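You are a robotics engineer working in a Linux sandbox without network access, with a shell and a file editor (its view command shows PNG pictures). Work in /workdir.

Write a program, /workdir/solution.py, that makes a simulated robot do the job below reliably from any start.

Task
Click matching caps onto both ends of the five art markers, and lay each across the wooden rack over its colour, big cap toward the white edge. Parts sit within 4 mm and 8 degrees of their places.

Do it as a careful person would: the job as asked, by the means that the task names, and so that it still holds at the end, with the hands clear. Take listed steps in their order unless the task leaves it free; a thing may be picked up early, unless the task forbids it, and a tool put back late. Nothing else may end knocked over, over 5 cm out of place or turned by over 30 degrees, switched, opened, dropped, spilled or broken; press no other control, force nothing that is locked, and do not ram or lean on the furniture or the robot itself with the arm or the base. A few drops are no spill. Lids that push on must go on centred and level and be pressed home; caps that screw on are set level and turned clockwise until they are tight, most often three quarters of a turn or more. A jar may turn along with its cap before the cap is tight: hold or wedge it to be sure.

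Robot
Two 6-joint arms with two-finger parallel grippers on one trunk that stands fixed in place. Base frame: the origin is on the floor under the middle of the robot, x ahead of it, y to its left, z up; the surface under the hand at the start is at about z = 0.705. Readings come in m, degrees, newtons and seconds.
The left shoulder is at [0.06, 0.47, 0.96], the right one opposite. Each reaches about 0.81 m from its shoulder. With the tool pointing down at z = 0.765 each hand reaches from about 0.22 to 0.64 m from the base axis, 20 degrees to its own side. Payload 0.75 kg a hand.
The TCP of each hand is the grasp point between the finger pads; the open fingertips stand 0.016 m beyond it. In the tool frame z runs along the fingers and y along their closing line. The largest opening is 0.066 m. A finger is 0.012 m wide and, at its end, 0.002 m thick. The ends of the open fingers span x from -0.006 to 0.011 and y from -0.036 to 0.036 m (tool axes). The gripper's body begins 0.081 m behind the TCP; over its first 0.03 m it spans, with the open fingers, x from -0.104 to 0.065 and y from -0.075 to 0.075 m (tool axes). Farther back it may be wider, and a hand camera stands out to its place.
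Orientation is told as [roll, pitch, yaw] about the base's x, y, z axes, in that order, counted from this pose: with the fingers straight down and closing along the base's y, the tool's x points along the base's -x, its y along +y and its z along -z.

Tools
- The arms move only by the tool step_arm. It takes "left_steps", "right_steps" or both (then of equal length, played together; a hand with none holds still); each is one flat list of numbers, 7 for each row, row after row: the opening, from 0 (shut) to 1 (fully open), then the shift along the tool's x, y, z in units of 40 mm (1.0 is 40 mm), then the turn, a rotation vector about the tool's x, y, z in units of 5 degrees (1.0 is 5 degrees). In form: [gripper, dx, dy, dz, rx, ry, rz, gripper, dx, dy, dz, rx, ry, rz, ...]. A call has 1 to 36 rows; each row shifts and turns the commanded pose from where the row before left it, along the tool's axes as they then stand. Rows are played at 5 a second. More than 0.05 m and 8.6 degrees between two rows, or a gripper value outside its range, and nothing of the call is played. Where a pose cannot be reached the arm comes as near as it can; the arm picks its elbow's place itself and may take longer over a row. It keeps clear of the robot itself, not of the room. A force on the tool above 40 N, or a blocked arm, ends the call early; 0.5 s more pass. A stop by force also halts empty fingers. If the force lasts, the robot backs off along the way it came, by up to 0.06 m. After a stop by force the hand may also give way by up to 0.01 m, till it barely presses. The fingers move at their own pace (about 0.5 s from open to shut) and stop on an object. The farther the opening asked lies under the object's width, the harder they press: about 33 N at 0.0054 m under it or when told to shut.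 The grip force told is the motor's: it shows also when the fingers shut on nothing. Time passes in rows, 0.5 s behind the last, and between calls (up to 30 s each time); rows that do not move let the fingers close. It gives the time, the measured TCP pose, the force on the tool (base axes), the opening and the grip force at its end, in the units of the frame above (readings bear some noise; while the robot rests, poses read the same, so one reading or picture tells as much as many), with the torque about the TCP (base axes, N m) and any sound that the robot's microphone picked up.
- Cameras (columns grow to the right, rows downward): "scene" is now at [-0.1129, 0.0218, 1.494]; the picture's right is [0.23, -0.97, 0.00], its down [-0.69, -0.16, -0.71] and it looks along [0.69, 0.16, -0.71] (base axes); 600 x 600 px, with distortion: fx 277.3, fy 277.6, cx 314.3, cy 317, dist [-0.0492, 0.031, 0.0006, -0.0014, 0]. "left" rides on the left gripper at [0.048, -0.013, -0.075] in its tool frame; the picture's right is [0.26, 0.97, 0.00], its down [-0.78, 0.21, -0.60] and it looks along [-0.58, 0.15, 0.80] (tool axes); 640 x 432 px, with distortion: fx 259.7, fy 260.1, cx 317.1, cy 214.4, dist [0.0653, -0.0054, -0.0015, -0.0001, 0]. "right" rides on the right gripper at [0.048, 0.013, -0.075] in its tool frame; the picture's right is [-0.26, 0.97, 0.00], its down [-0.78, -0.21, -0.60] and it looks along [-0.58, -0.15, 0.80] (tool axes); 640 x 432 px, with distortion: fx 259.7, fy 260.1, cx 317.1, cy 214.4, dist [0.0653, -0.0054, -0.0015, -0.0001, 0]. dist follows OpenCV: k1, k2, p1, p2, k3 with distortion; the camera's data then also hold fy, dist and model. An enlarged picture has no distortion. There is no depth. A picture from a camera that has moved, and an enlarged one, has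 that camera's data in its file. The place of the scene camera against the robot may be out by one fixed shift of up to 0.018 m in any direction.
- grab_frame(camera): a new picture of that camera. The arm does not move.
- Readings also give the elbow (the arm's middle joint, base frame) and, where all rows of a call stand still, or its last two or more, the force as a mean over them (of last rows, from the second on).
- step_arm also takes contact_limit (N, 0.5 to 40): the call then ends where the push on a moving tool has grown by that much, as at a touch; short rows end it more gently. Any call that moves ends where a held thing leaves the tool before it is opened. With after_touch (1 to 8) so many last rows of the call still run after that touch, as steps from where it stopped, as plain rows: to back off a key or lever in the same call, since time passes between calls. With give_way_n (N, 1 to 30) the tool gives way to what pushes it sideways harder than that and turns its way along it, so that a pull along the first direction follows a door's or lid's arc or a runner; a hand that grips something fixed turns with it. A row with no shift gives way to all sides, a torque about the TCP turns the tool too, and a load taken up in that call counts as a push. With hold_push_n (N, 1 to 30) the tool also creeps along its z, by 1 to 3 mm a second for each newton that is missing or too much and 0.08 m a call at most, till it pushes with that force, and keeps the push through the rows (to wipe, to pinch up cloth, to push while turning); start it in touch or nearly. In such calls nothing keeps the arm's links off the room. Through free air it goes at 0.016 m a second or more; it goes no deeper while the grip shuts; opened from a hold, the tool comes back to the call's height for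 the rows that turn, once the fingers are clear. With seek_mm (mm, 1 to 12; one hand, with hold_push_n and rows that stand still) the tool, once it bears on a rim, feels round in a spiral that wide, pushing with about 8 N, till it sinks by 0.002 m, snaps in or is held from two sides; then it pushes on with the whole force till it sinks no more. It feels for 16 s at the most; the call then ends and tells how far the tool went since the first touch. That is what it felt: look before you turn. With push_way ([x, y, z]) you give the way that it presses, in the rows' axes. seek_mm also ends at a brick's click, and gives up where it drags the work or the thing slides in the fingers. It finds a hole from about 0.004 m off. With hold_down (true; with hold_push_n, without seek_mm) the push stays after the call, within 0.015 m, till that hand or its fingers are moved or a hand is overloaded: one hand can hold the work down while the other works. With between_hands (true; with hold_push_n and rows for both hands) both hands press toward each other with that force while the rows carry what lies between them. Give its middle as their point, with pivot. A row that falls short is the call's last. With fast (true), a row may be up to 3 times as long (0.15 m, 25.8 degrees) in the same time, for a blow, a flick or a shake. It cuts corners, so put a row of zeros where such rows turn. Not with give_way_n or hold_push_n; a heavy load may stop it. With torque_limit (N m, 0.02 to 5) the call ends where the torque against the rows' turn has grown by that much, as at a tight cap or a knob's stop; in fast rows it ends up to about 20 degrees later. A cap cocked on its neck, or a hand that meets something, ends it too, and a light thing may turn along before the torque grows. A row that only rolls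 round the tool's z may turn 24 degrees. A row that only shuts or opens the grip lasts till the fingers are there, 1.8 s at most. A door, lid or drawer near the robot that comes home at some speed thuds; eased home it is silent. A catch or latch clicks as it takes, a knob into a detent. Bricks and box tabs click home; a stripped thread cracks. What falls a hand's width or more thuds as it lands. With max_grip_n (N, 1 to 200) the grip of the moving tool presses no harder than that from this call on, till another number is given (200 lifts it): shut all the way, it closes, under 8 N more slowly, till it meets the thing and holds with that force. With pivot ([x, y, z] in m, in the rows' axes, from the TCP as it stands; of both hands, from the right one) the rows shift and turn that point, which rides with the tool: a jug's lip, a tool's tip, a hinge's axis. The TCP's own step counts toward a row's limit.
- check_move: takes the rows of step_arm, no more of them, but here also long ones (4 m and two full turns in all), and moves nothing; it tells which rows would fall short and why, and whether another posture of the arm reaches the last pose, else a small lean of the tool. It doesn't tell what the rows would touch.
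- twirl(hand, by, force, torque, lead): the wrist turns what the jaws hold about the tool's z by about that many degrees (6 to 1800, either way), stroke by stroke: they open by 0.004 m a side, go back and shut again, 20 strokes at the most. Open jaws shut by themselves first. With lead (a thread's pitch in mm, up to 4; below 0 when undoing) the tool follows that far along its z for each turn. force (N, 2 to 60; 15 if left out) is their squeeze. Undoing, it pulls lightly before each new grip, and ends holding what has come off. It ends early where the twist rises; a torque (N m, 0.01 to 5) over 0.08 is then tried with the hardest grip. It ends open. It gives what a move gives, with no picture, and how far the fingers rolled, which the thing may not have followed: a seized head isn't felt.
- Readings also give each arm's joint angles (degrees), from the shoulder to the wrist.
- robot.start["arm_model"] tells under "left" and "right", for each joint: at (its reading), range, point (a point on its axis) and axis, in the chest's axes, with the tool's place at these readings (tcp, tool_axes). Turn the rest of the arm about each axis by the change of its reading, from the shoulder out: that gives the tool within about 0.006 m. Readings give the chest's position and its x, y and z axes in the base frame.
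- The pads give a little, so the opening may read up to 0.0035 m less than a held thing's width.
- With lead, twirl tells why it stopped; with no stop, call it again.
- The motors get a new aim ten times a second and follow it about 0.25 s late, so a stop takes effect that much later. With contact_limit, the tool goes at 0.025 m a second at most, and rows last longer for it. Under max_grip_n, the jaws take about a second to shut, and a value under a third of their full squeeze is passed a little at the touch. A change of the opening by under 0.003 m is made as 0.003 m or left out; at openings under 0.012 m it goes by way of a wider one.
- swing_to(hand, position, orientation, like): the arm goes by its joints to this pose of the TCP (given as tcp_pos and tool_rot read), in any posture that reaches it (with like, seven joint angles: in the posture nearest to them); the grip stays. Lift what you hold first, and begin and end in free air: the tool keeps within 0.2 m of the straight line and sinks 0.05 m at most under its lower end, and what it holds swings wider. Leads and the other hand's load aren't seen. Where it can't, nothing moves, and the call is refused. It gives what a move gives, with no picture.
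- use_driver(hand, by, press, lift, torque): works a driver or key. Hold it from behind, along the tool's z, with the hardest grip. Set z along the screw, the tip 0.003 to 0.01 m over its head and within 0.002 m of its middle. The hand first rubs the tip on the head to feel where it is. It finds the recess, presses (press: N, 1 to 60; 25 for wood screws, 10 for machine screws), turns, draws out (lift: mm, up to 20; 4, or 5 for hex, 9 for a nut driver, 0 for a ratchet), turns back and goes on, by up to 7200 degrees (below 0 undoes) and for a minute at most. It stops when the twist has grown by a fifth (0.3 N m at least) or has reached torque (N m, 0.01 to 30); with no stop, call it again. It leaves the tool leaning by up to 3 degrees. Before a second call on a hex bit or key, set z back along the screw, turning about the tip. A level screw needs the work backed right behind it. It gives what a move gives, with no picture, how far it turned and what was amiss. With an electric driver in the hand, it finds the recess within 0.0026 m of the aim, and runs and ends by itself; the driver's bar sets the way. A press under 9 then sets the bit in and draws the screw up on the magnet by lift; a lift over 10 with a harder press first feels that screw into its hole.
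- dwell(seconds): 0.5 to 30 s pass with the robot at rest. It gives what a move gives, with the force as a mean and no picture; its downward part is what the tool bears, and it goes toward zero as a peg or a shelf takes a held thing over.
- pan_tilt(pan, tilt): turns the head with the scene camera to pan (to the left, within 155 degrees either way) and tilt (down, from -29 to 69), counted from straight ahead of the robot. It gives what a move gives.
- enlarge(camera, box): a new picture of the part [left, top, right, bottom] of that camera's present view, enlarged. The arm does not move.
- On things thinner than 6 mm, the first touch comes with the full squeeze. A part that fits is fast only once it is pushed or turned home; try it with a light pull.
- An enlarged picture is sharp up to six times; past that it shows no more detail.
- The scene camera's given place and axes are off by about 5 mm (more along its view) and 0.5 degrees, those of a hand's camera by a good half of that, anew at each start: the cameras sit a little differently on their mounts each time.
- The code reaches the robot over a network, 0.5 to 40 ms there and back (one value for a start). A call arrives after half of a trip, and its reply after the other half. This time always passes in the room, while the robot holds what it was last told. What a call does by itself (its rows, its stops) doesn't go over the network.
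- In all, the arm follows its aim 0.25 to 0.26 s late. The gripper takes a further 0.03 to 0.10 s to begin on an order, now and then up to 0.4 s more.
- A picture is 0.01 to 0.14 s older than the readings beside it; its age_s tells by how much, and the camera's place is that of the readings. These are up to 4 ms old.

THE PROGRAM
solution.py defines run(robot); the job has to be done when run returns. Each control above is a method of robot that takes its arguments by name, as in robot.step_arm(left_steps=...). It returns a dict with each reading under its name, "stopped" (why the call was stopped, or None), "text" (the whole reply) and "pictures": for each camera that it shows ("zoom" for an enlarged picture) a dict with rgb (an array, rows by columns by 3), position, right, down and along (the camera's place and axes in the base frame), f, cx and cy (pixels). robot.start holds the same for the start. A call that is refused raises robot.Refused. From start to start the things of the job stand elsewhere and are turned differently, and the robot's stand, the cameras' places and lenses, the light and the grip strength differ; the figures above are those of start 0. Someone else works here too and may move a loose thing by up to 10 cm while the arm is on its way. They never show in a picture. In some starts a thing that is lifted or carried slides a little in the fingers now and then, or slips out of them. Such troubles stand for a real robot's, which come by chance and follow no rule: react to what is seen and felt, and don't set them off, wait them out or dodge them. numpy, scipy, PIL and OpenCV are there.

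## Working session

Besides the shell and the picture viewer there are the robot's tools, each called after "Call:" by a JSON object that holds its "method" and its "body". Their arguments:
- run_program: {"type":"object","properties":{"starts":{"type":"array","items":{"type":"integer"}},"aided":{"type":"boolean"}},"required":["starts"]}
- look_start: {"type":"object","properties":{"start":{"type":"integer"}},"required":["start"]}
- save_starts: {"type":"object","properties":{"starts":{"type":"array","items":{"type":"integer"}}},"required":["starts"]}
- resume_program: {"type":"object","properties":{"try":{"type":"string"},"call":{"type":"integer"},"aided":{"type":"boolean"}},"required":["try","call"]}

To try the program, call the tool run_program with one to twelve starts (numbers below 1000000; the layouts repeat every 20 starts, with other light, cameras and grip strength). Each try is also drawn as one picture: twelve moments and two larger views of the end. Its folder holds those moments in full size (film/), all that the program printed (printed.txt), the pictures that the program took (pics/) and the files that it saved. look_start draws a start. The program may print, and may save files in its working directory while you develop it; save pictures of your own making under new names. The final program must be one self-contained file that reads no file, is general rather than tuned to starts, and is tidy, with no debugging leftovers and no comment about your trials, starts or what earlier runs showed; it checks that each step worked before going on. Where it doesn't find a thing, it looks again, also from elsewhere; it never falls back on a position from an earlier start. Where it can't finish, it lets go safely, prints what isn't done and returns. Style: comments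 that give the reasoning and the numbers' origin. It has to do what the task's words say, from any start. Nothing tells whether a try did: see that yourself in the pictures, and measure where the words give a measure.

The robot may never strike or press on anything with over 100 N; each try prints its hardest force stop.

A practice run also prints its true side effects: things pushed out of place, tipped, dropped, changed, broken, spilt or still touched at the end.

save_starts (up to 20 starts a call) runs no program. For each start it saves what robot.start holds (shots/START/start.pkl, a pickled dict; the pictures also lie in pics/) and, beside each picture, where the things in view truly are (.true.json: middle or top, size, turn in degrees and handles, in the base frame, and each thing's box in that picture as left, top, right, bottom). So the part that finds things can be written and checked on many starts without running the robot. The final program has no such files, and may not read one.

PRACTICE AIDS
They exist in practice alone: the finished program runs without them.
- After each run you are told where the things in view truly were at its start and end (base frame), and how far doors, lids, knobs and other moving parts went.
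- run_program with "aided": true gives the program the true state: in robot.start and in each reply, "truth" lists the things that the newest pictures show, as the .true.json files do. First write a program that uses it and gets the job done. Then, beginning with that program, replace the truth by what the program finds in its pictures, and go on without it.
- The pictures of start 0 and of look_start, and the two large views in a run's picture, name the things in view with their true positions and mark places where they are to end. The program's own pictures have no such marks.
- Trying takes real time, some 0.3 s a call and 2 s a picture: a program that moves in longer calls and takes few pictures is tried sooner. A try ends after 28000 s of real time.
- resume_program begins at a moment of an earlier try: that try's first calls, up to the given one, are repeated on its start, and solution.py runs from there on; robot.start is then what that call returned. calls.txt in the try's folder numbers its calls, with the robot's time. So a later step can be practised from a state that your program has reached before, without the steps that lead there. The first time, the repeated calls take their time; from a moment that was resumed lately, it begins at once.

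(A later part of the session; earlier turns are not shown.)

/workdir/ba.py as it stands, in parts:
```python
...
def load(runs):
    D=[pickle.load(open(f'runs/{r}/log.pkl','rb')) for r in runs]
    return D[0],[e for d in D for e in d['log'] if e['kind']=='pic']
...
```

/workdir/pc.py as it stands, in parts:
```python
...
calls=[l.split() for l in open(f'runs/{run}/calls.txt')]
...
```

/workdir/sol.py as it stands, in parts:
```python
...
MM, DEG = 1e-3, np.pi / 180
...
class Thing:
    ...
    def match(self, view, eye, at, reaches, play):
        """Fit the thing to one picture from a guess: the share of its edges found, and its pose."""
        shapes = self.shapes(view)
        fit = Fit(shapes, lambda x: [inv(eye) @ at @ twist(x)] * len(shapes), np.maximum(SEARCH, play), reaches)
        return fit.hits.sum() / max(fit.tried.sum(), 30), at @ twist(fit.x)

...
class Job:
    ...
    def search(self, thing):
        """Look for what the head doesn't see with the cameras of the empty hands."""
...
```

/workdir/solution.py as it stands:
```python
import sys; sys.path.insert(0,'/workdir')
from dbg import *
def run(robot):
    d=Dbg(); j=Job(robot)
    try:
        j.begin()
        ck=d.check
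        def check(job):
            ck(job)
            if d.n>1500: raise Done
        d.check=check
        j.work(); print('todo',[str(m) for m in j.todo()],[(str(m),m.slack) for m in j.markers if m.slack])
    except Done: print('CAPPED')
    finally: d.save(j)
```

```bash
cd /workdir && sed -n 455,530p runs/047_start608/out.txt | cut -c1-220; cat mkres.py; cat > r608.py <<'E'
from dbg import *
run='047_start608'
log=pickle.load(open(f'runs/{run}/log.pkl','rb'))['log']
for e in log:
    if e['kind']=='call' and 578<=e['n']<=626:
        print(e['n'],'aim',e['aim']['left']/DEG,'q',e['q']['left']/DEG,np.array(e['r']['left_tcp_pos']),[k for k in e['r'] if 'reach' in k])
E
python3 r608.py
```

```text
[575] press 19.5 [ 0.06  0.04 -1.07] [-0.73  0.23] [-15.0, -3.4, -1.1] [19.7, 0.9, 0.6]
[576] press 21.0 [ 0.07  0.16 -1.  ] [-1.01  0.3 ] [-27.5, 5.2, 0.0] [27.2, 8.1, -1.2]
[577] press 22.5 [-0.53  0.45 -0.94] [-0.94  0.23] [-24.4, 2.4, -0.4] [22.1, 1.7, 1.2]
[578] press 24.0 [-1.54  0.8  -1.04] [-1.06  0.3 ] [-30.5, 4.0, -0.7] [23.0, 3.1, -0.2]
[579] press 25.5 [-3.3   1.17 -1.05] [-1.01  0.24] [-21.1, -1.3, -3.2] [27.6, 5.0, 0.7]
[580] clicked small red cap 0 -3.3
[585] lay_down red marker 709 0.0934009380992941 0.0 (array([0.31, 0.06, 0.72]), array([-0., -1.]))
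[587] PRINT row 35 steps farther than a row can; nothing moved: looking again
[588] PRINT row 33 steps farther than a row can; nothing moved: looking again
[589] PRINT left hand out of reach, approached as far as the arm can: looking again
[597] stances 0.71 0.21
[597] same rack [0.76] True [518.36  19.08 724.01] moved [ 0.03 -0.    0.    0.    0.    0.  ]
[597] locate yellow marker [0.31 0.15 0.15 0.13 0.13 0.18 0.26] False [378.58 264.72 721.49] moved [ 0.07 -0.11 -0.    0.   -0.    0.15]
[597] same green marker [0.82] True [518.32  19.52 737.81] moved [ 0.68  0.31 -0.    0.   -0.    0.01]
[597] same blue marker [0.79] True [496.32  -4.05 737.82] moved [-0.59  0.09  0.    0.   -0.01  0.  ]
[597] same purple marker [0.78] True [475.79 -29.13 737.82] moved [ 0.24 -0.31  0.01  0.   -0.02  0.04]
[597] same big yellow cap [0.82] True [ 313.8  -131.49  721.93] moved [ 0.01  0.01  0.    0.   -0.    0.21]
[597] same small yellow cap [0.8] True [ 519.55 -239.86  720.7 ] moved [ 0.03 -0.   -0.   -0.   -0.   -0.02]
[597] CHECKPOINT
[597] misfit [ inf  inf 0.28 0.24 0.1 ]
[597] lay_down red marker 709 0.11450460057391468 0.0 (array([0.31, 0.24, 0.72]), array([0., 1.]))
[598] PRINT row 7 steps farther than a row can; nothing moved: looking again
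[599] SOUND thud
[599] PRINT row 18 steps farther than a row can; nothing moved: looking again
[600] PRINT left hand out of reach, approached as far as the arm can: looking again
[607] stances 0.71 0.21
[607] same rack [0.76] True [518.36  19.06 724.01] moved [ 0.01 -0.01 -0.   -0.    0.    0.01]
[607] locate yellow marker [0.7  0.42 0.65] True [378.68 264.75 721.49] moved [ 0.05 -0.    0.   -0.    0.    0.01]
[607] same green marker [0.82] True [518.35  19.49 737.81] moved [ 0.72  0.32 -0.    0.    0.01 -0.02]
[607] same blue marker [0.79] True [496.31  -4.06 737.82] moved [-0.6   0.09  0.    0.   -0.01  0.01]
[607] same purple marker [0.79] True [475.82 -29.13 737.82] moved [ 0.25 -0.28  0.    0.   -0.01  0.03]
[607] same big yellow cap [0.84] True [ 313.78 -131.47  721.93] moved [ 0.01  0.02  0.   -0.   -0.    0.  ]
[607] same small yellow cap [0.81] True [ 519.56 -239.84  720.7 ] moved [-0.02  0.01 -0.    0.   -0.    0.05]
[607] CHECKPOINT
[607] misfit [ inf  inf 0.3  0.25 0.1 ]
[607] lay_down red marker 709 0.17076999547051083 0.0 (array([0.31, 0.24, 0.72]), array([0., 1.]))
[608] PRINT left hand out of reach, approached as far as the arm can: looking again
[609] PRINT left hand out of reach, approached as far as the arm can: looking again
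[610] PRINT left hand out of reach, approached as far as the arm can: looking again
[611] PRINT left hand out of reach, approached as far as the arm can: looking again
[612] PRINT left hand out of reach, approached as far as the arm can: looking again
[617] PRINT out of reach: looking again
[624] stances 0.67 0.2
[624] same rack [0.72] True [518.33  19.09 724.01] moved [-0.04  0.   -0.    0.   -0.01  0.  ]
[624] locate yellow marker [0.61 0.38 0.56] True [378.69 264.77 721.49] moved [-0.02  0.01 -0.    0.    0.   -0.02]
[624] same green marker [0.8] True [518.36  19.48 737.81] moved [ 0.76  0.32 -0.   -0.    0.01 -0.  ]
[624] same blue marker [0.76] True [496.33  -4.08 737.81] moved [-0.54  0.09  0.    0.   -0.01  0.01]
[624] same purple marker [0.76] True [475.81 -29.14 737.82] moved [ 0.29 -0.29  0.    0.   -0.01  0.04]
[624] same big yellow cap [0.84] True [ 313.79 -131.47  721.94] moved [ 0.   -0.01  0.   -0.   -0.   -0.17]
[624] same small yellow cap [0.81] True [ 519.57 -239.85  720.7 ] moved [ 0.01  0.01 -0.    0.   -0.    0.07]
[624] CHECKPOINT
[624] misfit [ inf  inf 0.32 0.23 0.12]
[624] lay_down red marker 709 0.1046146920341908 0.0 (array([0.31, 0.24, 0.72]), array([0., 1.]))
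[632] obs left [ 0.07 -0.23  0.77 -0.08 -0.21  0.02]  <red marker> [-0.2  -0.16  0.77 -0.56  0.08] l68/154 hits 181 292
[634] settle left 1 [ 0.   -0.12 -0.71] [-0.16  0.41 -0.08]
[635] settle left 1 [-0.83 -0.18  0.26] [-0.12  0.11 -0.16]
[646] stances 0.66 0.19
[646] same rack [0.71] True [518.32  19.06 724.01] moved [ 0.01 -0.03 -0.    0.   -0.    0.01]
[646] locate red marker [0.52 0.47 0.3  0.25 0.27] True [311.41 241.54 721.51] moved [ 1.38  0.33  0.01 -0.   -0.03 -0.55]
[646] locate yellow marker [0.68 0.41 0.63] True [378.68 264.8  721.49] moved [-0.04 -0.01 -0.    0.   -0.    0.01]
[646] same green marker [0.81] True [518.35  19.49 737.81] moved [ 0.74  0.35 -0.    0.    0.01 -0.01]
[646] same blue marker [0.75] True [496.31  -4.07 737.81] moved [-0.57  0.12  0.    0.   -0.01  0.  ]
[646] same purple marker [0.75] True [475.8  -29.14 737.82] moved [ 0.26 -0.27  0.01  0.   -0.02  0.01]
[646] same big yellow cap [0.82] True [ 313.8  -131.48  721.94] moved [-0.01 -0.    0.    0.   -0.    0.08]
[646] same small yellow cap [0.8] True [ 519.55 -239.84  720.69] moved [-0.01 -0.03 -0.   -0.    0.   -0.01]
[646] CHECKPOINT
[646] misfit [ inf  inf 0.31 0.24 0.11]
[646] plan red marker left 1.6 tilt 30 way -1 roll 0
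[651] obs left [-0.13  0.09  0.47  0.07  0.12  0.03]  hits 229 307
[651] sight red marker 0.73 [-0.23 -0.2   0.01  0.   -0.03  0.37]
[653] settle left 1 [-0.72  0.39  0.3 ] [0.05 0.25 0.17]
[657] obs left [ 0.21  0.09 -0.3   0.01 -0.07  0.01]  <red marker> [ 0.73  0.07 -0.54 -0.31 -0.52] l89/157 hits 187 277
[657] plan small red cap right 0.0 tilt 0 way 1 roll 0
[661] obs right [-0.28  0.49  0.27  0.    0.16 -0.24]  hits 77 245
[661] sight small red cap 0.0 [0. 0. 0. 0. 0. 0.]
[661] PRINT the small red cap is not where it was: looking again
# mkres.py run N : solution.py that replays a run's log up to call N and goes on live
import sys
run,N=sys.argv[1],int(sys.argv[2]); cap=int(sys.argv[3]) if len(sys.argv)>3 else N+400
open('solution.py','w').write(f'''import sys; sys.path.insert(0,'/workdir')
from dbg import *
def run(robot):
    d=Dbg(); j=replay(d,robot,'{run}',{N}); ck=d.check; sv=Job.survey; first=[1]
    def survey(self):
        if first: first.pop()
        else: sv(self)
    Job.survey=survey
    def check(job):
        ck(job)
        if d.n>{cap}: raise Done
    d.check=check
    try:
        j.work(); print('todo',[str(m) for m in j.todo()],[(str(m),m.slack) for m in j.markers if m.slack])
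    except Done: print('CAPPED')
    finally: d.save(j)
''')
578 aim [ 35.16  39.55  94.58  68.72  62.01 164.91] q [ 38.48  41.58  95.72  67.41  63.58 165.28] [0.31 0.06 0.81] []
579 aim [ 34.92  39.52  94.49  68.77  61.94 164.91] q [ 38.42  41.58  95.64  67.47  63.47 165.31] [0.32 0.06 0.81] []
580 aim [ 38.29  40.19  95.42  67.82  63.55 165.33] q [ 38.4   41.54  95.69  67.51  63.47 165.42] [0.32 0.06 0.81] []
581 aim [ 38.29  40.19  95.42  67.82  63.55 165.33] q [ 38.38  41.53  95.69  67.49  63.49 165.42] [0.32 0.06 0.81] []
582 aim [ 38.29  40.19  95.42  67.82  63.55 165.33] q [ 38.38  41.53  95.69  67.49  63.49 165.42] [0.32 0.06 0.81] []
583 aim [ 38.29  40.19  95.42  67.82  63.55 165.33] q [ 38.37  41.48  95.76  67.56  63.42 165.42] [0.32 0.06 0.81] []
584 aim [ 38.29  40.19  95.42  67.82  63.55 165.33] q [ 38.36  41.48  95.74  67.54  63.44 165.44] [0.32 0.06 0.81] []
585 aim [ 38.29  40.19  95.42  67.82  63.55 165.33] q [ 38.33  41.43  95.79  67.55  63.4  165.34] [0.32 0.06 0.81] []
586 aim [ 38.29  40.19  95.42  67.82  63.55 165.33] q [ 38.32  41.33  95.92  67.5   63.3  165.39] [0.32 0.06 0.81] []
587 aim [ 38.29  40.19  95.42  67.82  63.55 165.33] q [ 38.32  41.31  95.93  67.5   63.31 165.4 ] [0.32 0.06 0.81] []
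588 aim [ 15.43  31.26 113.23  56.05  71.67 149.29] q [ 38.34  45.73 101.24  81.78  68.68 175.33] [0.29 0.05 0.8 ] []
589 aim [ 38.22  39.92 101.02  82.13  68.76 175.35] q [ 38.76  46.06 101.26  83.09  68.6  175.43] [0.29 0.05 0.8 ] ['left hand out of reach, approached as far as the arm can']
590 aim [ 38.64  40.06 101.04  83.43  68.68 175.45] q [ 38.79  43.47 101.23  83.3   68.56 175.25] [0.29 0.05 0.82] []
591 aim [ 10.64  26.62 134.15  91.87  67.08 158.6 ] q [ 11.07  29.14 134.    91.64  66.31 158.75] [0.33 0.23 0.83] []
592 aim [ 10.64  26.62 134.15  91.87  67.08 158.6 ] q [ 10.84  28.33 134.02  91.61  66.45 158.87] [0.33 0.23 0.84] []
593 aim [ 10.67  27.04 133.83  91.86  66.79 158.89] q [ 10.78  28.35 134.06  91.86  66.56 158.82] [0.34 0.23 0.84] []
594 aim [ 10.67  27.04 133.83  91.86  66.79 158.89] q [ 10.78  28.33 134.04  91.84  66.56 158.85] [0.34 0.23 0.84] []
598 aim [  26.67   15.78   90.61   31.31   79.94 -110.48] q [ 11.58  37.31 108.46  82.02 109.23 136.22] [0.35 0.22 0.95] []
599 aim [  9.33  47.34 105.38  77.96 109.11 128.02] q [ 15.09  45.29  97.89  68.79 118.98 175.49] [0.33 0.23 0.93] []
600 aim [  8.54  41.24 119.08  84.46 104.18 158.19] q [ 15.1   45.32  97.85  68.6  119.03 175.43] [0.33 0.23 0.93] ['left hand out of reach, approached as far as the arm can']
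601 aim [  8.55  41.26 118.94  84.3  104.18 158.27] q [  9.09  44.33 118.64  84.05 104.04 158.41] [0.33 0.23 0.89] []
602 aim [  8.55  41.26 118.94  84.3  104.18 158.27] q [  8.64  43.29 118.68  84.05 104.05 158.44] [0.34 0.23 0.89] []
603 aim [  8.4   41.74 118.55  84.28 104.35 158.44] q [  8.47  43.23 118.71  84.08 104.07 158.38] [0.34 0.23 0.89] []
604 aim [  8.4   41.74 118.55  84.28 104.35 158.44] q [  8.46  43.19 118.77  84.15 104.04 158.35] [0.34 0.23 0.89] []
608 aim [  30.15   25.84   73.38   22.8    99.08 -133.9 ] q [ 16.81  40.79 118.27 109.58 125.26 133.9 ] [0.36 0.22 0.99] ['left hand out of reach, approached as far as the arm can']
609 aim [  32.2    29.18   67.51   18.64  105.12 -143.28] q [ 23.19  35.63 121.14 127.73 125.43 120.92] [0.36 0.2  1.04] ['left hand out of reach, approached as far as the arm can']
610 aim [  30.04   25.63   73.75   23.03   98.7  -133.36] q [ 30.25  31.6  116.25 146.8  125.4  100.09] [0.38 0.18 1.1 ] ['left hand out of reach, approached as far as the arm can']
611 aim [  27.33   19.75   83.75   28.38   87.8  -119.67] q [ 32.2   31.53 107.4  151.13 125.49  76.86] [0.39 0.17 1.14] ['left hand out of reach, approached as far as the arm can']
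612 aim [  26.15   13.99   93.12   32.22   76.65 -107.07] q [ 30.28  33.47  97.28 143.3  125.55  48.25] [0.39 0.16 1.16] ['left hand out of reach, approached as far as the arm can']
613 aim [ 26.46   7.79 103.3   34.7   63.72 -92.  ] q [ 18.14  34.04  92.68  98.5  116.79 -18.97] [0.39 0.18 1.07] []
614 aim [ 26.46   7.79 103.3   34.7   63.72 -92.  ] q [ 21.85  18.56  90.92  43.69  84.71 -59.62] [0.38 0.19 0.98] []
615 aim [ 26.46   7.79 103.3   34.7   63.72 -92.  ] q [ 26.6   11.41 102.91  34.41  63.84 -91.48] [0.38 0.2  0.95] []
616 aim [  35.34   36.42   61.18   12.2   111.59 -156.96] q [  30.09   31.44   73.71   22.95   98.44 -134.28] [0.39 0.19 0.94] []
617 aim [  35.34   36.42   61.18   12.2   111.59 -156.96] q [  35.27   39.03   60.42   12.62  111.63 -156.58] [0.39 0.19 0.94] []
618 aim [  28.12   41.29   81.61   16.02   86.71 -155.14] q [  28.61   43.38   80.63   15.67   87.1  -155.06] [0.38 0.23 0.8 ] []
619 aim [  28.12   41.29   81.61   16.02   86.71 -155.14] q [  28.23   43.41   81.36   15.79   86.88 -155.02] [0.38 0.24 0.8 ] []
620 aim [  28.04   40.7    81.81   15.92   86.85 -155.2 ] q [  28.11   43.32   81.66   15.78   86.68 -155.1 ] [0.38 0.24 0.8 ] []
621 aim [  28.04   40.7    81.81   15.92   86.85 -155.2 ] q [  28.1    43.29   81.68   15.77   86.7  -155.1 ] [0.38 0.24 0.8 ] []
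625 aim [  32.57   29.44   67.35   17.98  105.84 -144.77] q [  32.63   31.86   68.02   17.78  105.57 -144.91] [0.38 0.19 0.96] []
626 aim [ 49.81  30.71  70.08 -19.64 103.04 140.09] q [ 24.48  14.9   99.2   38.23  71.35 -66.03] [0.38 0.2  0.95] []
```

```bash
cd /workdir && python3 - <<'E'
import re
for r in ('046_start608','046_start600','046_start607'):
    L=[l.split() for l in open(f'runs/{r}/calls.txt')]
    s=''.join({'step_arm':'.','swing_to':'s','grab_frame':'g','enlarge':'e','pan_tilt':'p'}[l[3]] for l in L)
    print(r,[m.start()+1 for m in re.finditer('eee',s)])
E
ls runs/046_start608/pics | head -20; cat pc.py; grep -n "print\|^" runs/046_start600/printed.txt | head
```

```text
046_start608 [4, 7, 164, 307, 451, 468, 620, 630, 648, 811, 957, 988, 1074, 1083, 1101, 1264, 1294, 1330, 1347]
046_start600 [4, 7, 156, 302, 442, 582, 771, 914]
046_start607 [4, 7, 184, 267, 418, 553, 697, 837]
000_left.json
000_left.png
000_right.json
000_right.png
000_scene.json
000_scene.png
004_zoom.json
004_zoom.png
005_zoom.json
005_zoom.png
007_zoom.json
007_zoom.png
008_zoom.json
008_zoom.png
009_zoom.json
009_zoom.png
010_zoom.json
010_zoom.png
014_right.json
014_right.png
# pc.py run out cols scale n... : montage of the pictures taken at these calls
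import sys,pickle,glob,cv2,numpy as np
run,out,cols,sc=sys.argv[1],sys.argv[2],int(sys.argv[3]),float(sys.argv[4])
calls=[l.split() for l in open(f'runs/{run}/calls.txt')]
pn=[int(c[0]) for c in calls if c[3] in('enlarge','grab_frame')]
F=sorted(glob.glob(f'runs/{run}/pics/*.png'),key=lambda f:int(f.split('/')[-1].split('_')[0]))
F=[f for f in F if not f.split('/')[-1].startswith('000')]
def files():
    return dict(zip(pn,F[len(F)-len(pn):]))
if __name__=='__main__':
    M=files(); ims=[]
    for a in sys.argv[5:]:
        n=max(k for k in M if k<=int(a.rstrip('f')))
        im=cv2.imread(f'runs/{run}/fits/{n:03d}.jpg') if a.endswith('f') else cv2.imread(M[n])
        s=sc*432/im.shape[0]; im=cv2.resize(im,None,fx=s,fy=s,interpolation=cv2.INTER_AREA if s<1 else cv2.INTER_CUBIC); cv2.putText(im,str(n),(4,16),0,.55,(0,255,255),2); ims.append(im)
    w=max(i.shape[1] for i in ims); h=max(i.shape[0] for i in ims); R=-(-len(ims)//cols); o=np.zeros((R*h,cols*w,3),np.uint8)
    for k,i in enumerate(ims): o[k//cols*h:k//cols*h+i.shape[0],k%cols*w:k%cols*w+i.shape[1]]=i
    cv2.imwrite(out,o); print(len(F),len(pn))
1:the big red cap has not gone on: looking again
2:red marker: done
3:yellow marker: done
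4:green marker: done
5:blue marker: done
6:purple marker: done
```

```bash
cd /workdir && sed -n 449,470p runs/046_start608/calls.txt | tr '\n' ';'; python3 pc.py 046_start608 m.png 3 1.0 451 452 453 458 459 463 468 469 470
```

```text
449 718.1 s step_arm;450 718.8 s swing_to;451 718.8 s enlarge;452 718.9 s enlarge;453 718.9 s enlarge;454 728.3 s step_arm;455 729.8 s step_arm;456 730.5 s swing_to;457 730.6 s grab_frame;458 732.0 s step_arm;459 733.2 s step_arm;460 734.5 s step_arm;461 735.9 s step_arm;462 737.2 s step_arm;463 745.0 s step_arm;464 746.1 s step_arm;465 746.9 s swing_to;466 747.6 s swing_to;467 748.4 s swing_to;468 748.4 s enlarge;469 748.4 s enlarge;470 748.5 s enlarge;267 267
```

View /workdir/m.png

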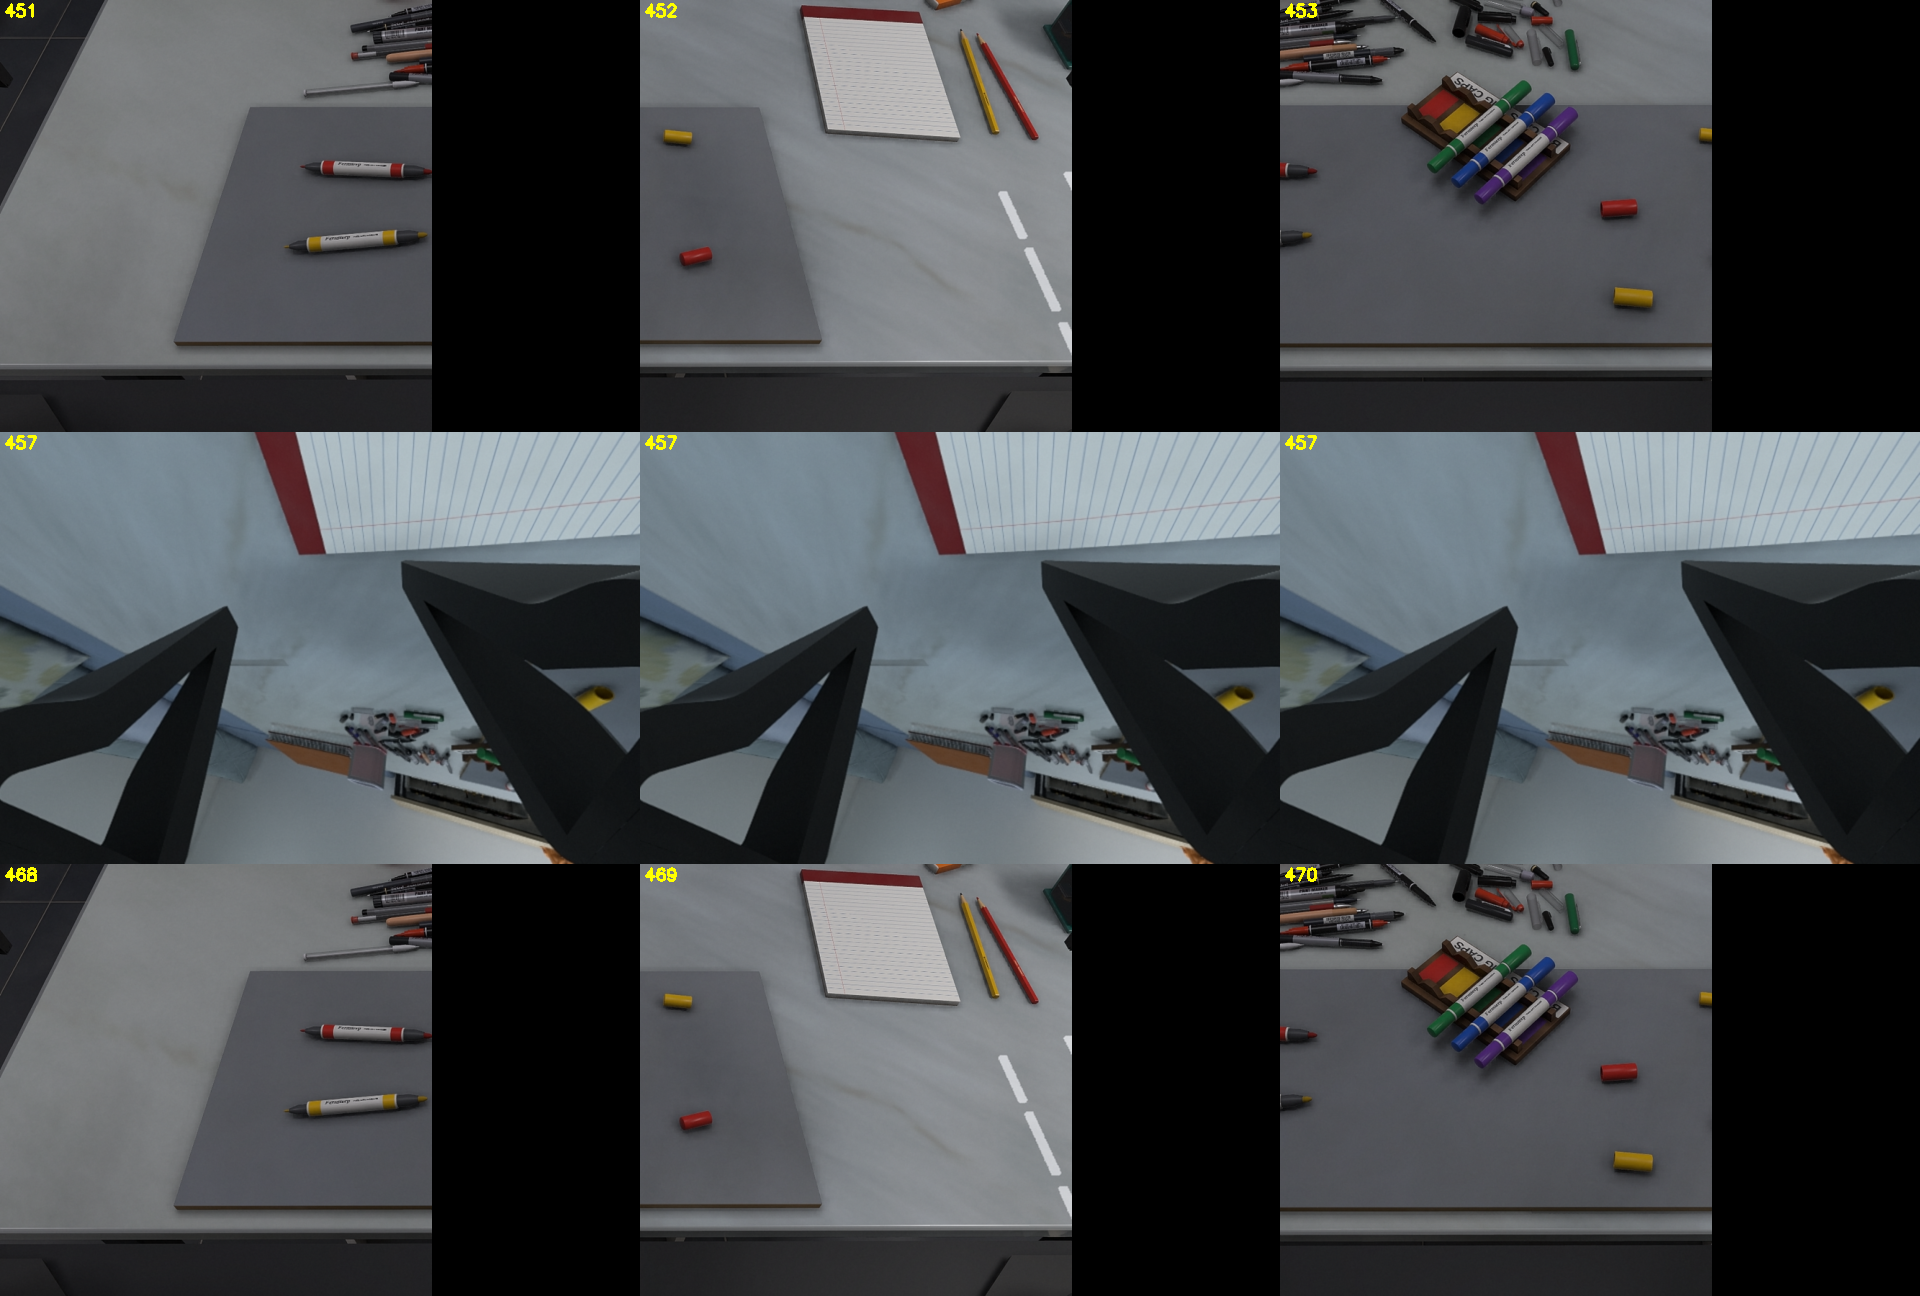

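```bash
cd /workdir && grep -E "red cap" runs/047_start608/out.txt | grep -E "locate|same" | head -14 | cut -c1-200; echo; grep -hE "\] locate" runs/04[2-7]*/out.txt | grep -E "^\[(6|7|9|10)\]" | grep cap | awk '{print}' | python3 -c "
import sys,re,numpy as np
rows=[]
for l in sys.stdin:
    m=re.search(r'locate (.*?) \[(.*?)\] (\w+)',l); s=sorted(map(float,m[2].split()),reverse=True); rows.append((s[0]-(s[1] if len(s)>1 else 0),s,m[1]))
rows.sort(key=lambda r:r[0]); print(len(rows)); [print(round(r[0],2),r[1],r[2]) for r in rows[:25]]
"
```

```text
[6] locate big red cap [0.68 0.29 0.41 0.58] True [ 415.53 -125.77  721.93] moved None
[6] locate small red cap [0.89 0.23 0.43 0.27] True [ 356.24 -234.37  720.7 ] moved None
[9] locate big red cap [0.73 0.68 0.27 0.16 0.58] True [ 419.87 -126.02  721.93] moved [ 0.01  0.01  0.   -0.   -0.   -0.07]
[9] same small red cap [0.92] True [ 360.08 -235.04  720.7 ] moved [ 0.04  0.03  0.    0.   -0.    0.06]
[166] locate big red cap [0.73 0.68 0.29 0.16 0.58] True [ 419.86 -126.04  721.94] moved [-0.01  0.01  0.    0.   -0.    0.01]
[166] same small red cap [0.95] True [ 360.11 -235.04  720.71] moved [ 0.01  0.03  0.    0.    0.   -0.31]
[319] same big red cap [0.77] True [ 420.16 -126.16  721.94] moved [-0.15 -0.29  0.   -0.   -0.    0.  ]
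[319] same small red cap [0.92] True [ 360.28 -235.07  720.71] moved [ 0.07  0.16  0.   -0.    0.    0.08]
[461] same big red cap [0.77] True [ 420.17 -126.16  721.94] moved [-0.   -0.01  0.   -0.   -0.   -0.28]
[461] same small red cap [0.94] True [ 360.32 -235.14  720.71] moved [ 0.08  0.02  0.    0.    0.   -0.06]
[673] locate small red cap [-0.2   0.41  0.41  0.29  0.35] False [708.41 -56.66 720.7 ] moved [-82.11 382.47  -0.02  -0.01  -0.   169.52]
[676] locate small red cap [0.05 0.51] False [689.29 -60.88 720.7 ] moved [-82.99 362.9   -0.02  -0.01  -0.   158.34]
[679] locate small red cap [0.05 0.43 0.49 0.37 0.49] False [ 720.48 -444.35  720.7 ] moved [295.46 293.59   0.02  -0.01  -0.   162.58]
[682] locate small red cap [0.05 0.43 0.6  0.67] True [684.65   6.32 720.7 ] moved [-149.1   375.85   -0.03   -0.01   -0.    132.2 ]

186
0.02 [0.74, 0.72, 0.18, 0.18] big blue cap
0.05 [0.73, 0.68, 0.58, 0.27, 0.16] big red cap
0.05 [0.74, 0.69, 0.03] big yellow cap
0.05 [0.74, 0.69, 0.19, -0.04] big blue cap
0.05 [0.74, 0.69, 0.11] big green cap
0.06 [0.73, 0.67, 0.16, 0.15] big green cap
0.1 [0.68, 0.58, 0.41, 0.29] big red cap
0.23 [1.0, 0.77, 0.37] big purple cap
0.24 [1.0, 0.76, 0.39] big purple cap
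0.26 [0.69, 0.43, 0.0] big blue cap
0.27 [0.93, 0.66, 0.4, 0.16] big red cap
0.27 [1.0, 0.73, 0.29, 0.15] small red cap
0.27 [0.67, 0.4, 0.15] big green cap
0.28 [0.69, 0.41, 0.04] big blue cap
0.28 [1.0, 0.72, 0.46, 0.13] small red cap
0.29 [0.72, 0.43, 0.18] big purple cap
0.29 [0.8, 0.51, 0.28] big green cap
0.3 [0.67, 0.37] big yellow cap
0.33 [0.73, 0.4, 0.2] big red cap
0.34 [0.88, 0.54, 0.41] big green cap
0.34 [0.77, 0.43, 0.12] big yellow cap
0.34 [0.93, 0.59, 0.4, 0.18] big red cap
0.36 [0.77, 0.41, 0.2] big blue cap
0.36 [0.79, 0.43, 0.19] big yellow cap
0.37 [0.7, 0.33, 0.19] big purple cap
```

```bash
cd /workdir && sed -n 583,772p runs/046_start600/calls.txt | awk '{printf "%s", ($4=="step_arm"?".":($4=="swing_to"?"s":"["$1 substr($4,1,1)"]"))}'; echo
```

```text
[583e][584e].s.[588g].....[594g].s..s.[601g]......[608g]..ss...[616g][617g][618e]....[623g][624g][625e].....[631g][632g][633e].........[643g][644g][645e]......[652g][653g][654e].....[660g][661g][662e].........[672g][673g][674e].......[682g][683g][684e].....[690g][691g][692e]...........[704g][705g][706e]....[711g][712g][713e]......[720g][721g][722e].........ssss..s.[740g]..........s.s.[755g]............sss[771e][772e]
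```

```bash
cd /workdir && python3 pc.py 046_start600 m.png 3 0.95 616 617 618 631 632 633 643 644 645 690 691 692
```

```text
199 199
```

View /workdir/m.png

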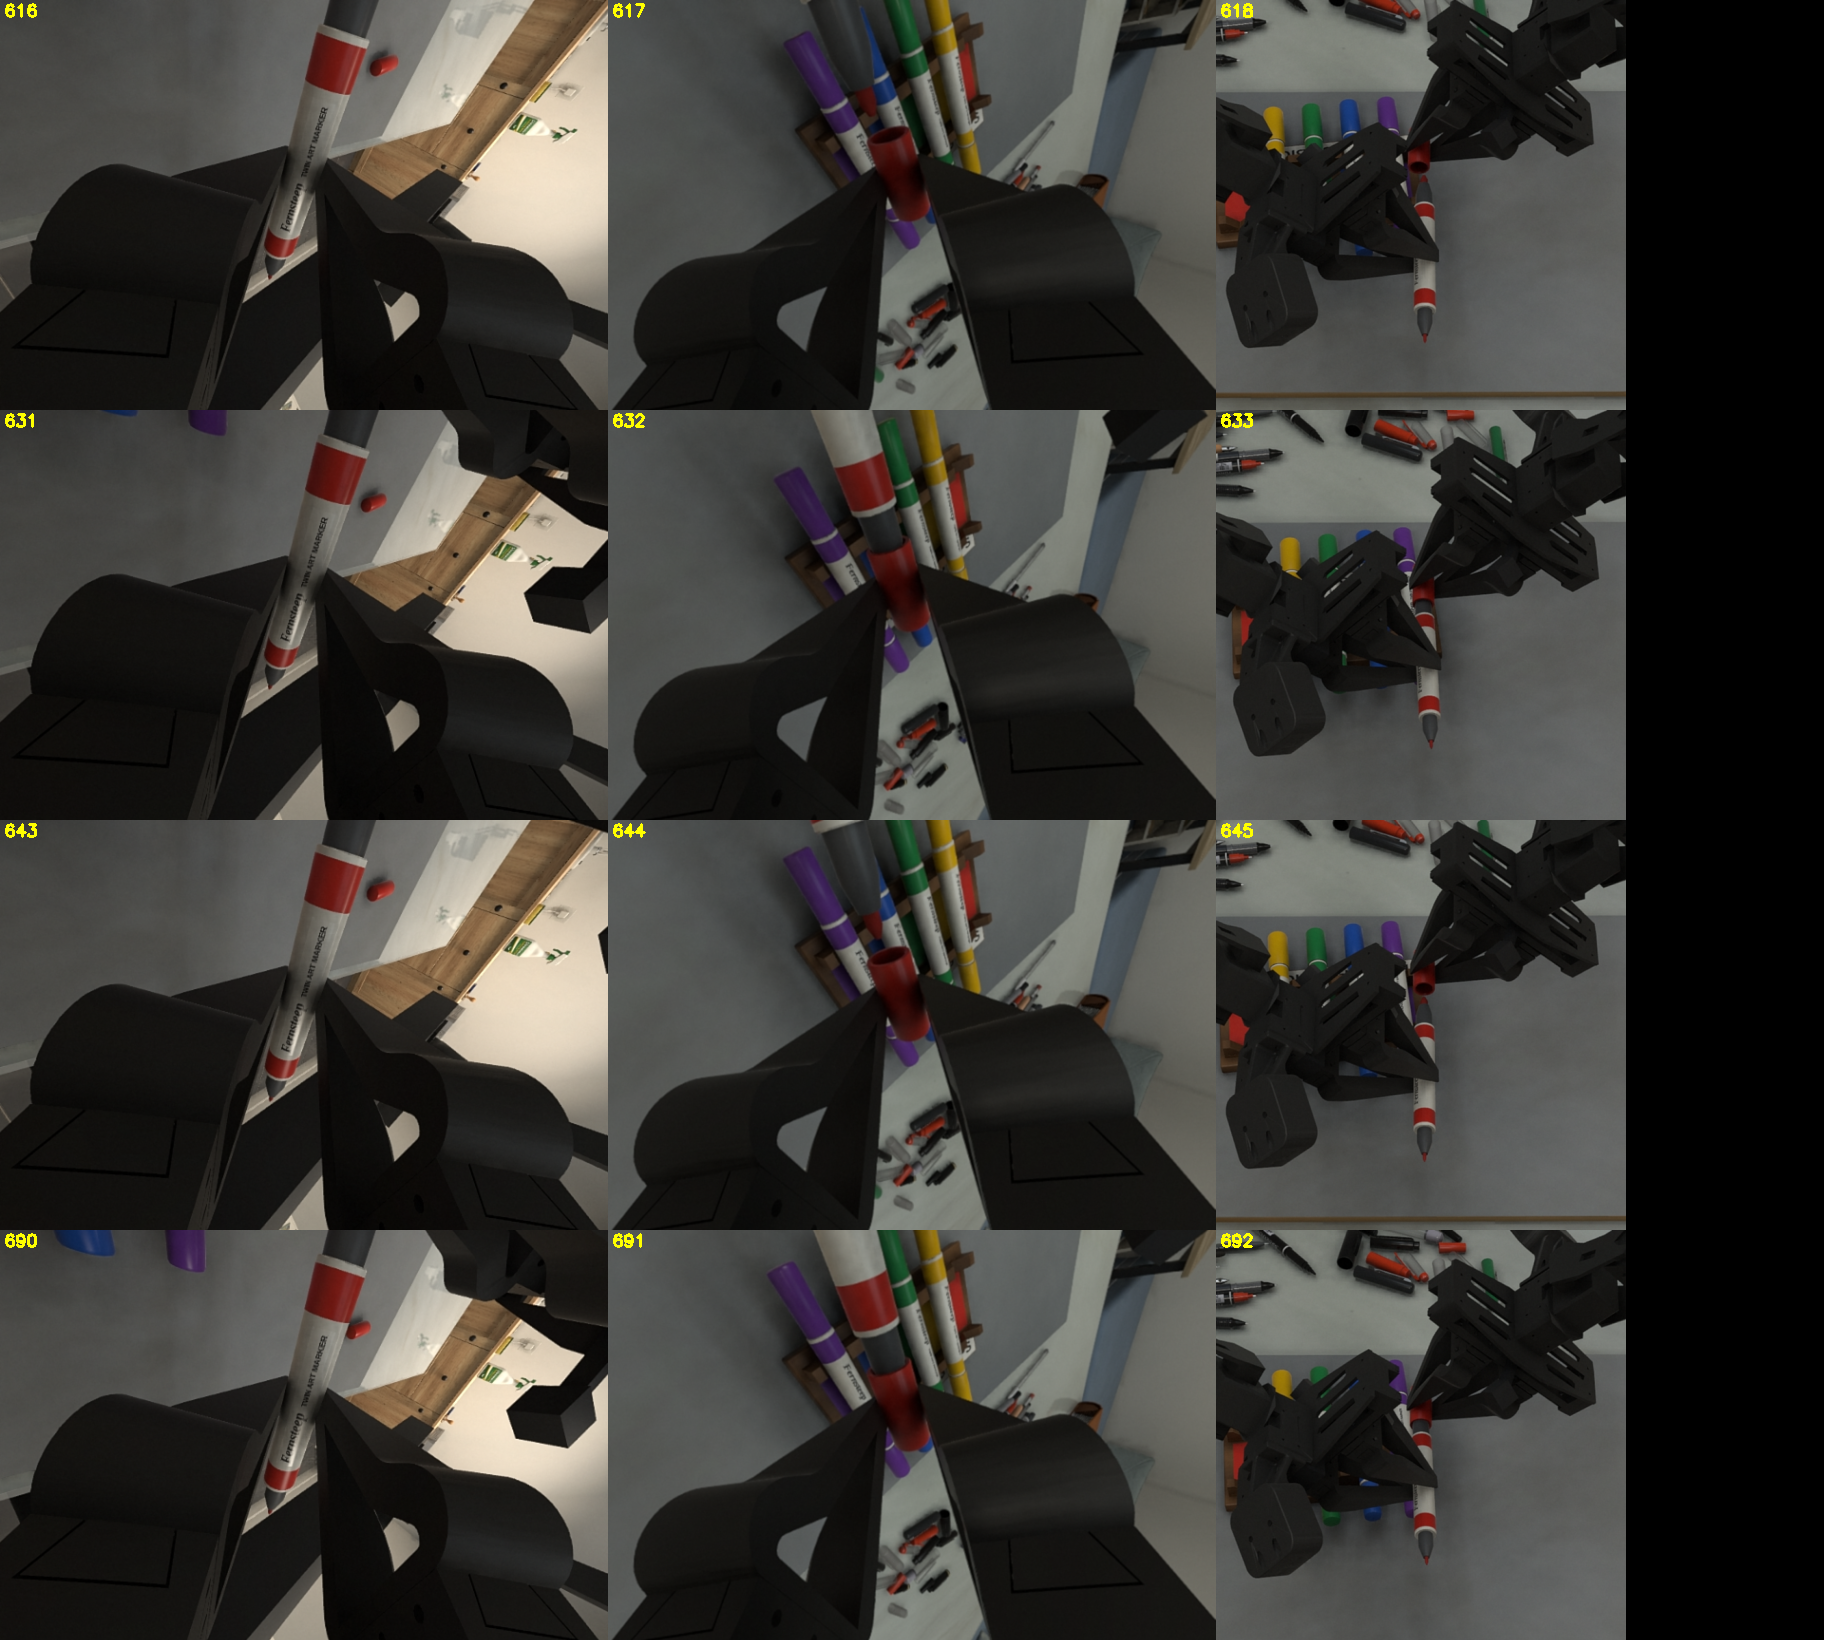

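```bash
cd /workdir && awk '{n=substr($1,2,length($1)-2)+0; if(n>=572&&n<=624)print}' runs/047_start600/out.txt | grep -E "press|watch|advance|in_sight" | sed -e 's/  */ /g' | cut -c1-150; cat > pq.py <<'E'
import glob,re,sys,numpy as np
rows=[]
for f in sorted(glob.glob('runs/04[0-9]*/out.txt')+glob.glob('runs/05[0-9]*/out.txt')+glob.glob('runs/03[5-9]*/out.txt')):
    cur=[]
    for l in open(f):
        m=re.match(r'\[(\d+)\] press ([\d.]+) \[\s*([-\d.e]+)',l)
        if m: cur.append((float(m[2]),float(m[3]),int(m[1])))
        elif cur and 'SOUND' not in l:
            rows.append((f.split('/')[1],cur,l.strip())); cur=[]
g12=np.array([[g for F,g,n in c if F==12][0] for _,c,_ in rows if any(F==12 for F,g,n in c)])
print(len(rows),np.percentile(g12,[1,10,50,90,95,99]).round(1))
for r,c,l in rows:
    g=[g for F,g,n in c if F==12]
    if g and g[0]>2.6: print(r,c[0][2],[round(g,1) for F,g,n in c],l[:45])
E
python3 pq.py
```

```text
[572] advance 31.0 [33.14 -1.49 0.44] [-0.01 0.3 ]
[573] advance 28.0 [28.63 0.51 0.91] [-0.02 0.18]
[574] advance 25.0 [24.04 0.29 -0.83] [-0.14 -0.27]
[577] watch [24.01 -0.21 -1.19] [ 0.41 -0.11]
[577] in_sight 36 51 128 188
[578] advance 24.0 [24.27 -1.21 -0.94] [0.13 0.03]
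[579] advance 20.75 [21.55 0.85 1.41] [-0.03 0.04]
[580] advance 17.5 [16.51 0.21 -1.46] [ 0.42 -0.12]
[581] advance 14.25 [14.74 -0.27 0.7 ] [ 0.07 -0.21]
[582] advance 11.0 [13.15 -0.32 0.24] [-0.11 0.08]
[585] watch [12.49 0.19 0.34] [-2.97 -0.77]
[585] in_sight 41 70 119 188
[586] press 3.0 [ 6.01 0.05 -0.17] [-3.17 -0.85] [-4.0, 0.9, -0.5] [13.2, 8.0, -1.8]
[587] press 6.0 [ 5.66 0.29 -0.47] [-3.22 -0.78] [-4.7, 1.2, 0.0] [5.7, -0.2, -0.2]
[588] press 9.0 [ 5.53 0.34 -0.27] [-3.1 -0.47] [-15.3, 7.2, 0.2] [14.7, 5.5, -1.2]
[589] press 12.0 [ 5.39 1.35 -0.92] [-3.29 -1. ] [-12.3, 0.7, -1.6] [20.0, 6.5, -0.7]
[591] advance 15.7466678627622 [14.71 0.23 -1.81] [-0.5 -0.18]
[592] advance 26.3733339313811 [24.02 -0.06 -1.83] [ 0.34 -0.02]
[593] advance 37.0 [36.91 0.3 -1.31] [-0.17 0.31]
[594] advance 37 [36.55 0.63 -1.06] [0.12 0.18]
[597] watch [37.67 0.61 1.08] [1.21 2.03]
[597] in_sight 19 38 136 188
[598] advance 34 [34.34 0.1 1.01] [-0.08 0.41]
[599] advance 31.0 [30.03 0.56 -0.16] [-0.23 -0.38]
[600] advance 28.0 [27.48 1.56 1.79] [0.15 0.08]
[601] advance 28.0 [28.03 -0.95 0.03] [-0.13 0.34]
[602] advance 25.0 [26.28 0.54 1.19] [-0.06 0.14]
[605] watch [25.66 -0.22 0.71] [2.13 0.41]
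[605] in_sight 36 53 125 188
[606] advance 24.0 [22.48 0.41 -0.42] [ 0.71 -0.56]
[607] advance 20.75 [21.33 -0.42 0.2 ] [-0.05 0.28]
[608] advance 17.5 [17.5 -1.42 0.09] [-0.1 0.06]
[609] advance 14.25 [16.05 -0.26 0.41] [-0.1 -0.09]
[610] advance 11.0 [13.79 0.59 -1.01] [-0.13 -0.47]
[611] advance 11.0 [11.56 -0.77 -0.38] [-0.05 0.23]
[614] watch [11.43 -1.17 0.27] [-1.72 -0.57]
[614] in_sight 43 75 120 188
[615] press 3.0 [ 4.27 -1.08 0.28] [-1.28 -0.56] [0.8, -1.5, 0.1] [-4.7, -5.9, -0.8]
[616] press 6.0 [ 3.47 -1.51 0.86] [-1.19 0.03] [-6.8, 1.5, -0.6] [4.8, -0.1, -0.1]
[617] press 9.0 [ 2.83 -1.3 0.72] [-1.02 -0.25] [-11.4, 2.2, 1.2] [2.3, -4.9, -0.3]
[618] press 12.0 [ 1.07 -0.91 0.97] [-1.46 -0.25] [-7.5, 1.0, 1.3] [14.5, 3.2, -0.6]
[619] press 15.0 [ 0.35 -0.76 0.75] [-1.21 -0.74] [-14.8, 3.2, 2.5] [14.2, 0.1, -0.5]
[620] press 16.5 [ 0.25 -0.7 0.94] [-1.29 -0.67] [-21.6, 6.2, 1.9] [21.2, 5.8, -2.3]
[621] press 18.0 [0.08 0.72 0.5 ] [-1.75 -1.05] [-14.8, -1.2, 2.5] [18.8, 3.0, -0.6]
[622] press 19.5 [0.05 0.49 0.55] [-1.42 -0.82] [-22.1, 2.7, 1.6] [20.9, 4.6, -1.7]
[623] press 21.0 [-1.37 1.16 -0.05] [-1.36 -1.41] [-21.8, 0.0, 1.7] [17.4, 0.3, -1.5]
285 [-0.8 -0.2  0.5  1.6  2.9  5.6]
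037_start219 840 [6.8, 5.8, 4.7, 4.4] [845] advance 13.255500358002353 [ 4.15  0.22
038_start306 578 [7.9, 7.6, 7.4, 7.3] [583] advance 17.192846469395214 [13.64 -0.25
038_start306 607 [7.0, 6.8, 6.7, 6.6] [612] advance 16.449539288665626 [17.18  0.27
038_start306 712 [4.3, 4.2, 4.3, 4.1] [717] advance 13.77636624886235 [10.29 -0.29 
038_start306 744 [4.1, 4.1, 4.0, 3.9, 3.6, 3.4, 3.2, 1.4] [752] clicked small green cap 1 1.4
038_start309 570 [3.0, 3.3, 3.2, 3.0, 1.9] [575] clicked small green cap 1 1.9
042_start409 682 [5.6, 3.9, 3.6, 3.3, 3.1, 3.1, 1.9] [689] clicked small green cap 1 1.9
042_start510 733 [4.7, 4.2, 4.3, 3.5, -0.4] [738] clicked big red cap 0 -0.4
043_start510 422 [3.5, 3.1, 3.4, 3.0, 2.9, 2.6, 2.5, 1.1] [430] clicked big green cap 1 1.1
043_start514 480 [8.2, 7.5, 7.4, 6.9] [485] advance 16.773707772595507 [ 6.61  0.71
043_start514 509 [4.9, 4.3, 3.9, 3.1, 0.1, 0.2, -1.0] [516] clicked big green cap 1 -1.0
044_start409 506 [3.4, 3.2, 3.5, 3.3, 3.0, 1.5] [512] clicked small green cap 1 1.5
044_start512 680 [6.8, 5.6, 5.4, 4.9] [685] advance 15.505127922821277 [14.33  0.68
044_start512 709 [7.1, 6.5, 6.1, 4.9] [714] advance 15.345078573431275 [13.24  0.31
044_start512 738 [12.1, 4.4, 3.8, 2.9, 2.0, 1.2, 0.8, 0.4, -1.0] [747] clicked big purple cap 1 -1.0
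047_start600 586 [6.0, 5.7, 5.5, 5.4] [591] advance 15.7466678627622 [14.71  0.23 -
```

```bash
cd /workdir && cat > pq2.py <<'E'
import glob,re,sys,numpy as np
rows=[]
num=lambda s:[float(x) for x in s.split()]
for f in sorted(sum((glob.glob(f'runs/{p}*/out.txt') for p in sys.argv[1:]),[])):
    cur=[];w=None
    for l in open(f):
        m=re.match(r'\[(\d+)\] watch \[(.*?)\] \[(.*?)\]',l)
        if m: w=num(m[2])+num(m[3])
        m=re.match(r'\[(\d+)\] press ([\d.]+) \[(.*?)\] \[(.*?)\]',l)
        if m: cur.append((float(m[2]),num(m[3])+num(m[4]),int(m[1])))
        elif cur and 'SOUND' not in l:
            g=[g for F,g,n in cur if F==12]
            if g and w: rows.append((f.split('/')[1],cur[0][2],w,cur[0][1],g[0],cur[-1][0],l.strip()))
            cur=[]
W=np.array([r[2] for r in rows]); G=np.array([r[4] for r in rows]); P=np.array([r[3] for r in rows])
jam=G[:,0]>2.6
np.set_printoptions(precision=1,suppress=True,linewidth=200)
print(len(rows),jam.sum(),'ok: watch mean',W[~jam].mean(0),'sd',W[~jam].std(0),'first press sd',P[~jam].std(0))
t=np.hypot(P[:,3],P[:,4]); print('tilt pct ok',np.percentile(t[~jam],[50,75,90,95,99]))
for r,j in zip(rows,jam):
    if j: print(r[0],r[1],np.array(r[2]),np.array(r[4]),r[5])
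E
python3 pq2.py 037 038 04
```

```text
281 16 ok: watch mean [10.6 -0.2  0.1  0.3 -0. ] sd [1.5 0.5 0.3 1.1 0.3] first press sd [2.  0.5 0.5 1.1 0.4]
tilt pct ok [0.9 1.3 1.8 2.1 3.3]
037_start219 840 [ 8.8 -1.1  0.2  3.  -0.3] [ 4.4 -1.1 -0.   3.9  0.3] 12.0
038_start306 578 [10.1 -0.9 -0.2  0.9  0.1] [ 7.3  0.1 -1.2  0.9  0.1] 12.0
038_start306 607 [12.6 -0.3 -0.2  0.8 -0.1] [ 6.6 -0.7 -0.4  0.9 -0.2] 12.0
038_start306 712 [10.4 -0.5  0.1  0.2 -0.3] [ 4.1 -0.1 -0.5  0.6 -0.4] 12.0
038_start306 744 [ 8.3 -0.1  0.1 -0.3 -0.6] [ 3.9  0.3  0.2 -0.8 -0.9] 19.5
038_start309 570 [ 5.9 -0.1 -0.2 -0.3 -0.2] [ 3.   0.1 -0.1 -0.4  0.6] 15.0
042_start409 682 [12.7 -0.4 -0.2 -1.3 -0.3] [ 3.3  1.2 -2.  -1.6 -1.2] 18.0
042_start510 733 [13.   0.6 -0.1 -1.   0.5] [ 3.5 -0.1  0.9 -1.   0.9] 15.0
043_start510 422 [10.6  0.   0.2  1.5 -0.6] [ 3.   1.6 -0.5  0.2 -2.1] 19.5
043_start514 480 [12.2 -0.6 -0.1  1.  -0.5] [ 6.9  0.7 -1.5  0.7 -1.7] 12.0
043_start514 509 [11.8 -0.3  0.1 -0.8 -0.6] [ 3.1  0.4 -0.5 -0.9 -1.1] 18.0
044_start409 506 [ 9.4  0.2 -0.6 -0.8 -0.5] [ 3.3  0.8 -1.4 -1.  -0.9] 16.5
044_start512 680 [11.8 -0.4 -0.1 -1.6 -0.1] [ 4.9 -0.  -0.6 -1.5  0.3] 12.0
044_start512 709 [10.3 -0.6  0.2 -1.3 -0.1] [ 4.9  0.5 -0.8 -1.4 -0.3] 12.0
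044_start512 738 [12.9 -0.6 -0.2 -0.3  0. ] [ 2.9 -0.1 -0.7 -0.5 -0.7] 21.0
047_start600 586 [12.5  0.2  0.3 -3.  -0.8] [ 5.4  1.4 -0.9 -3.3 -1. ] 12.0
```

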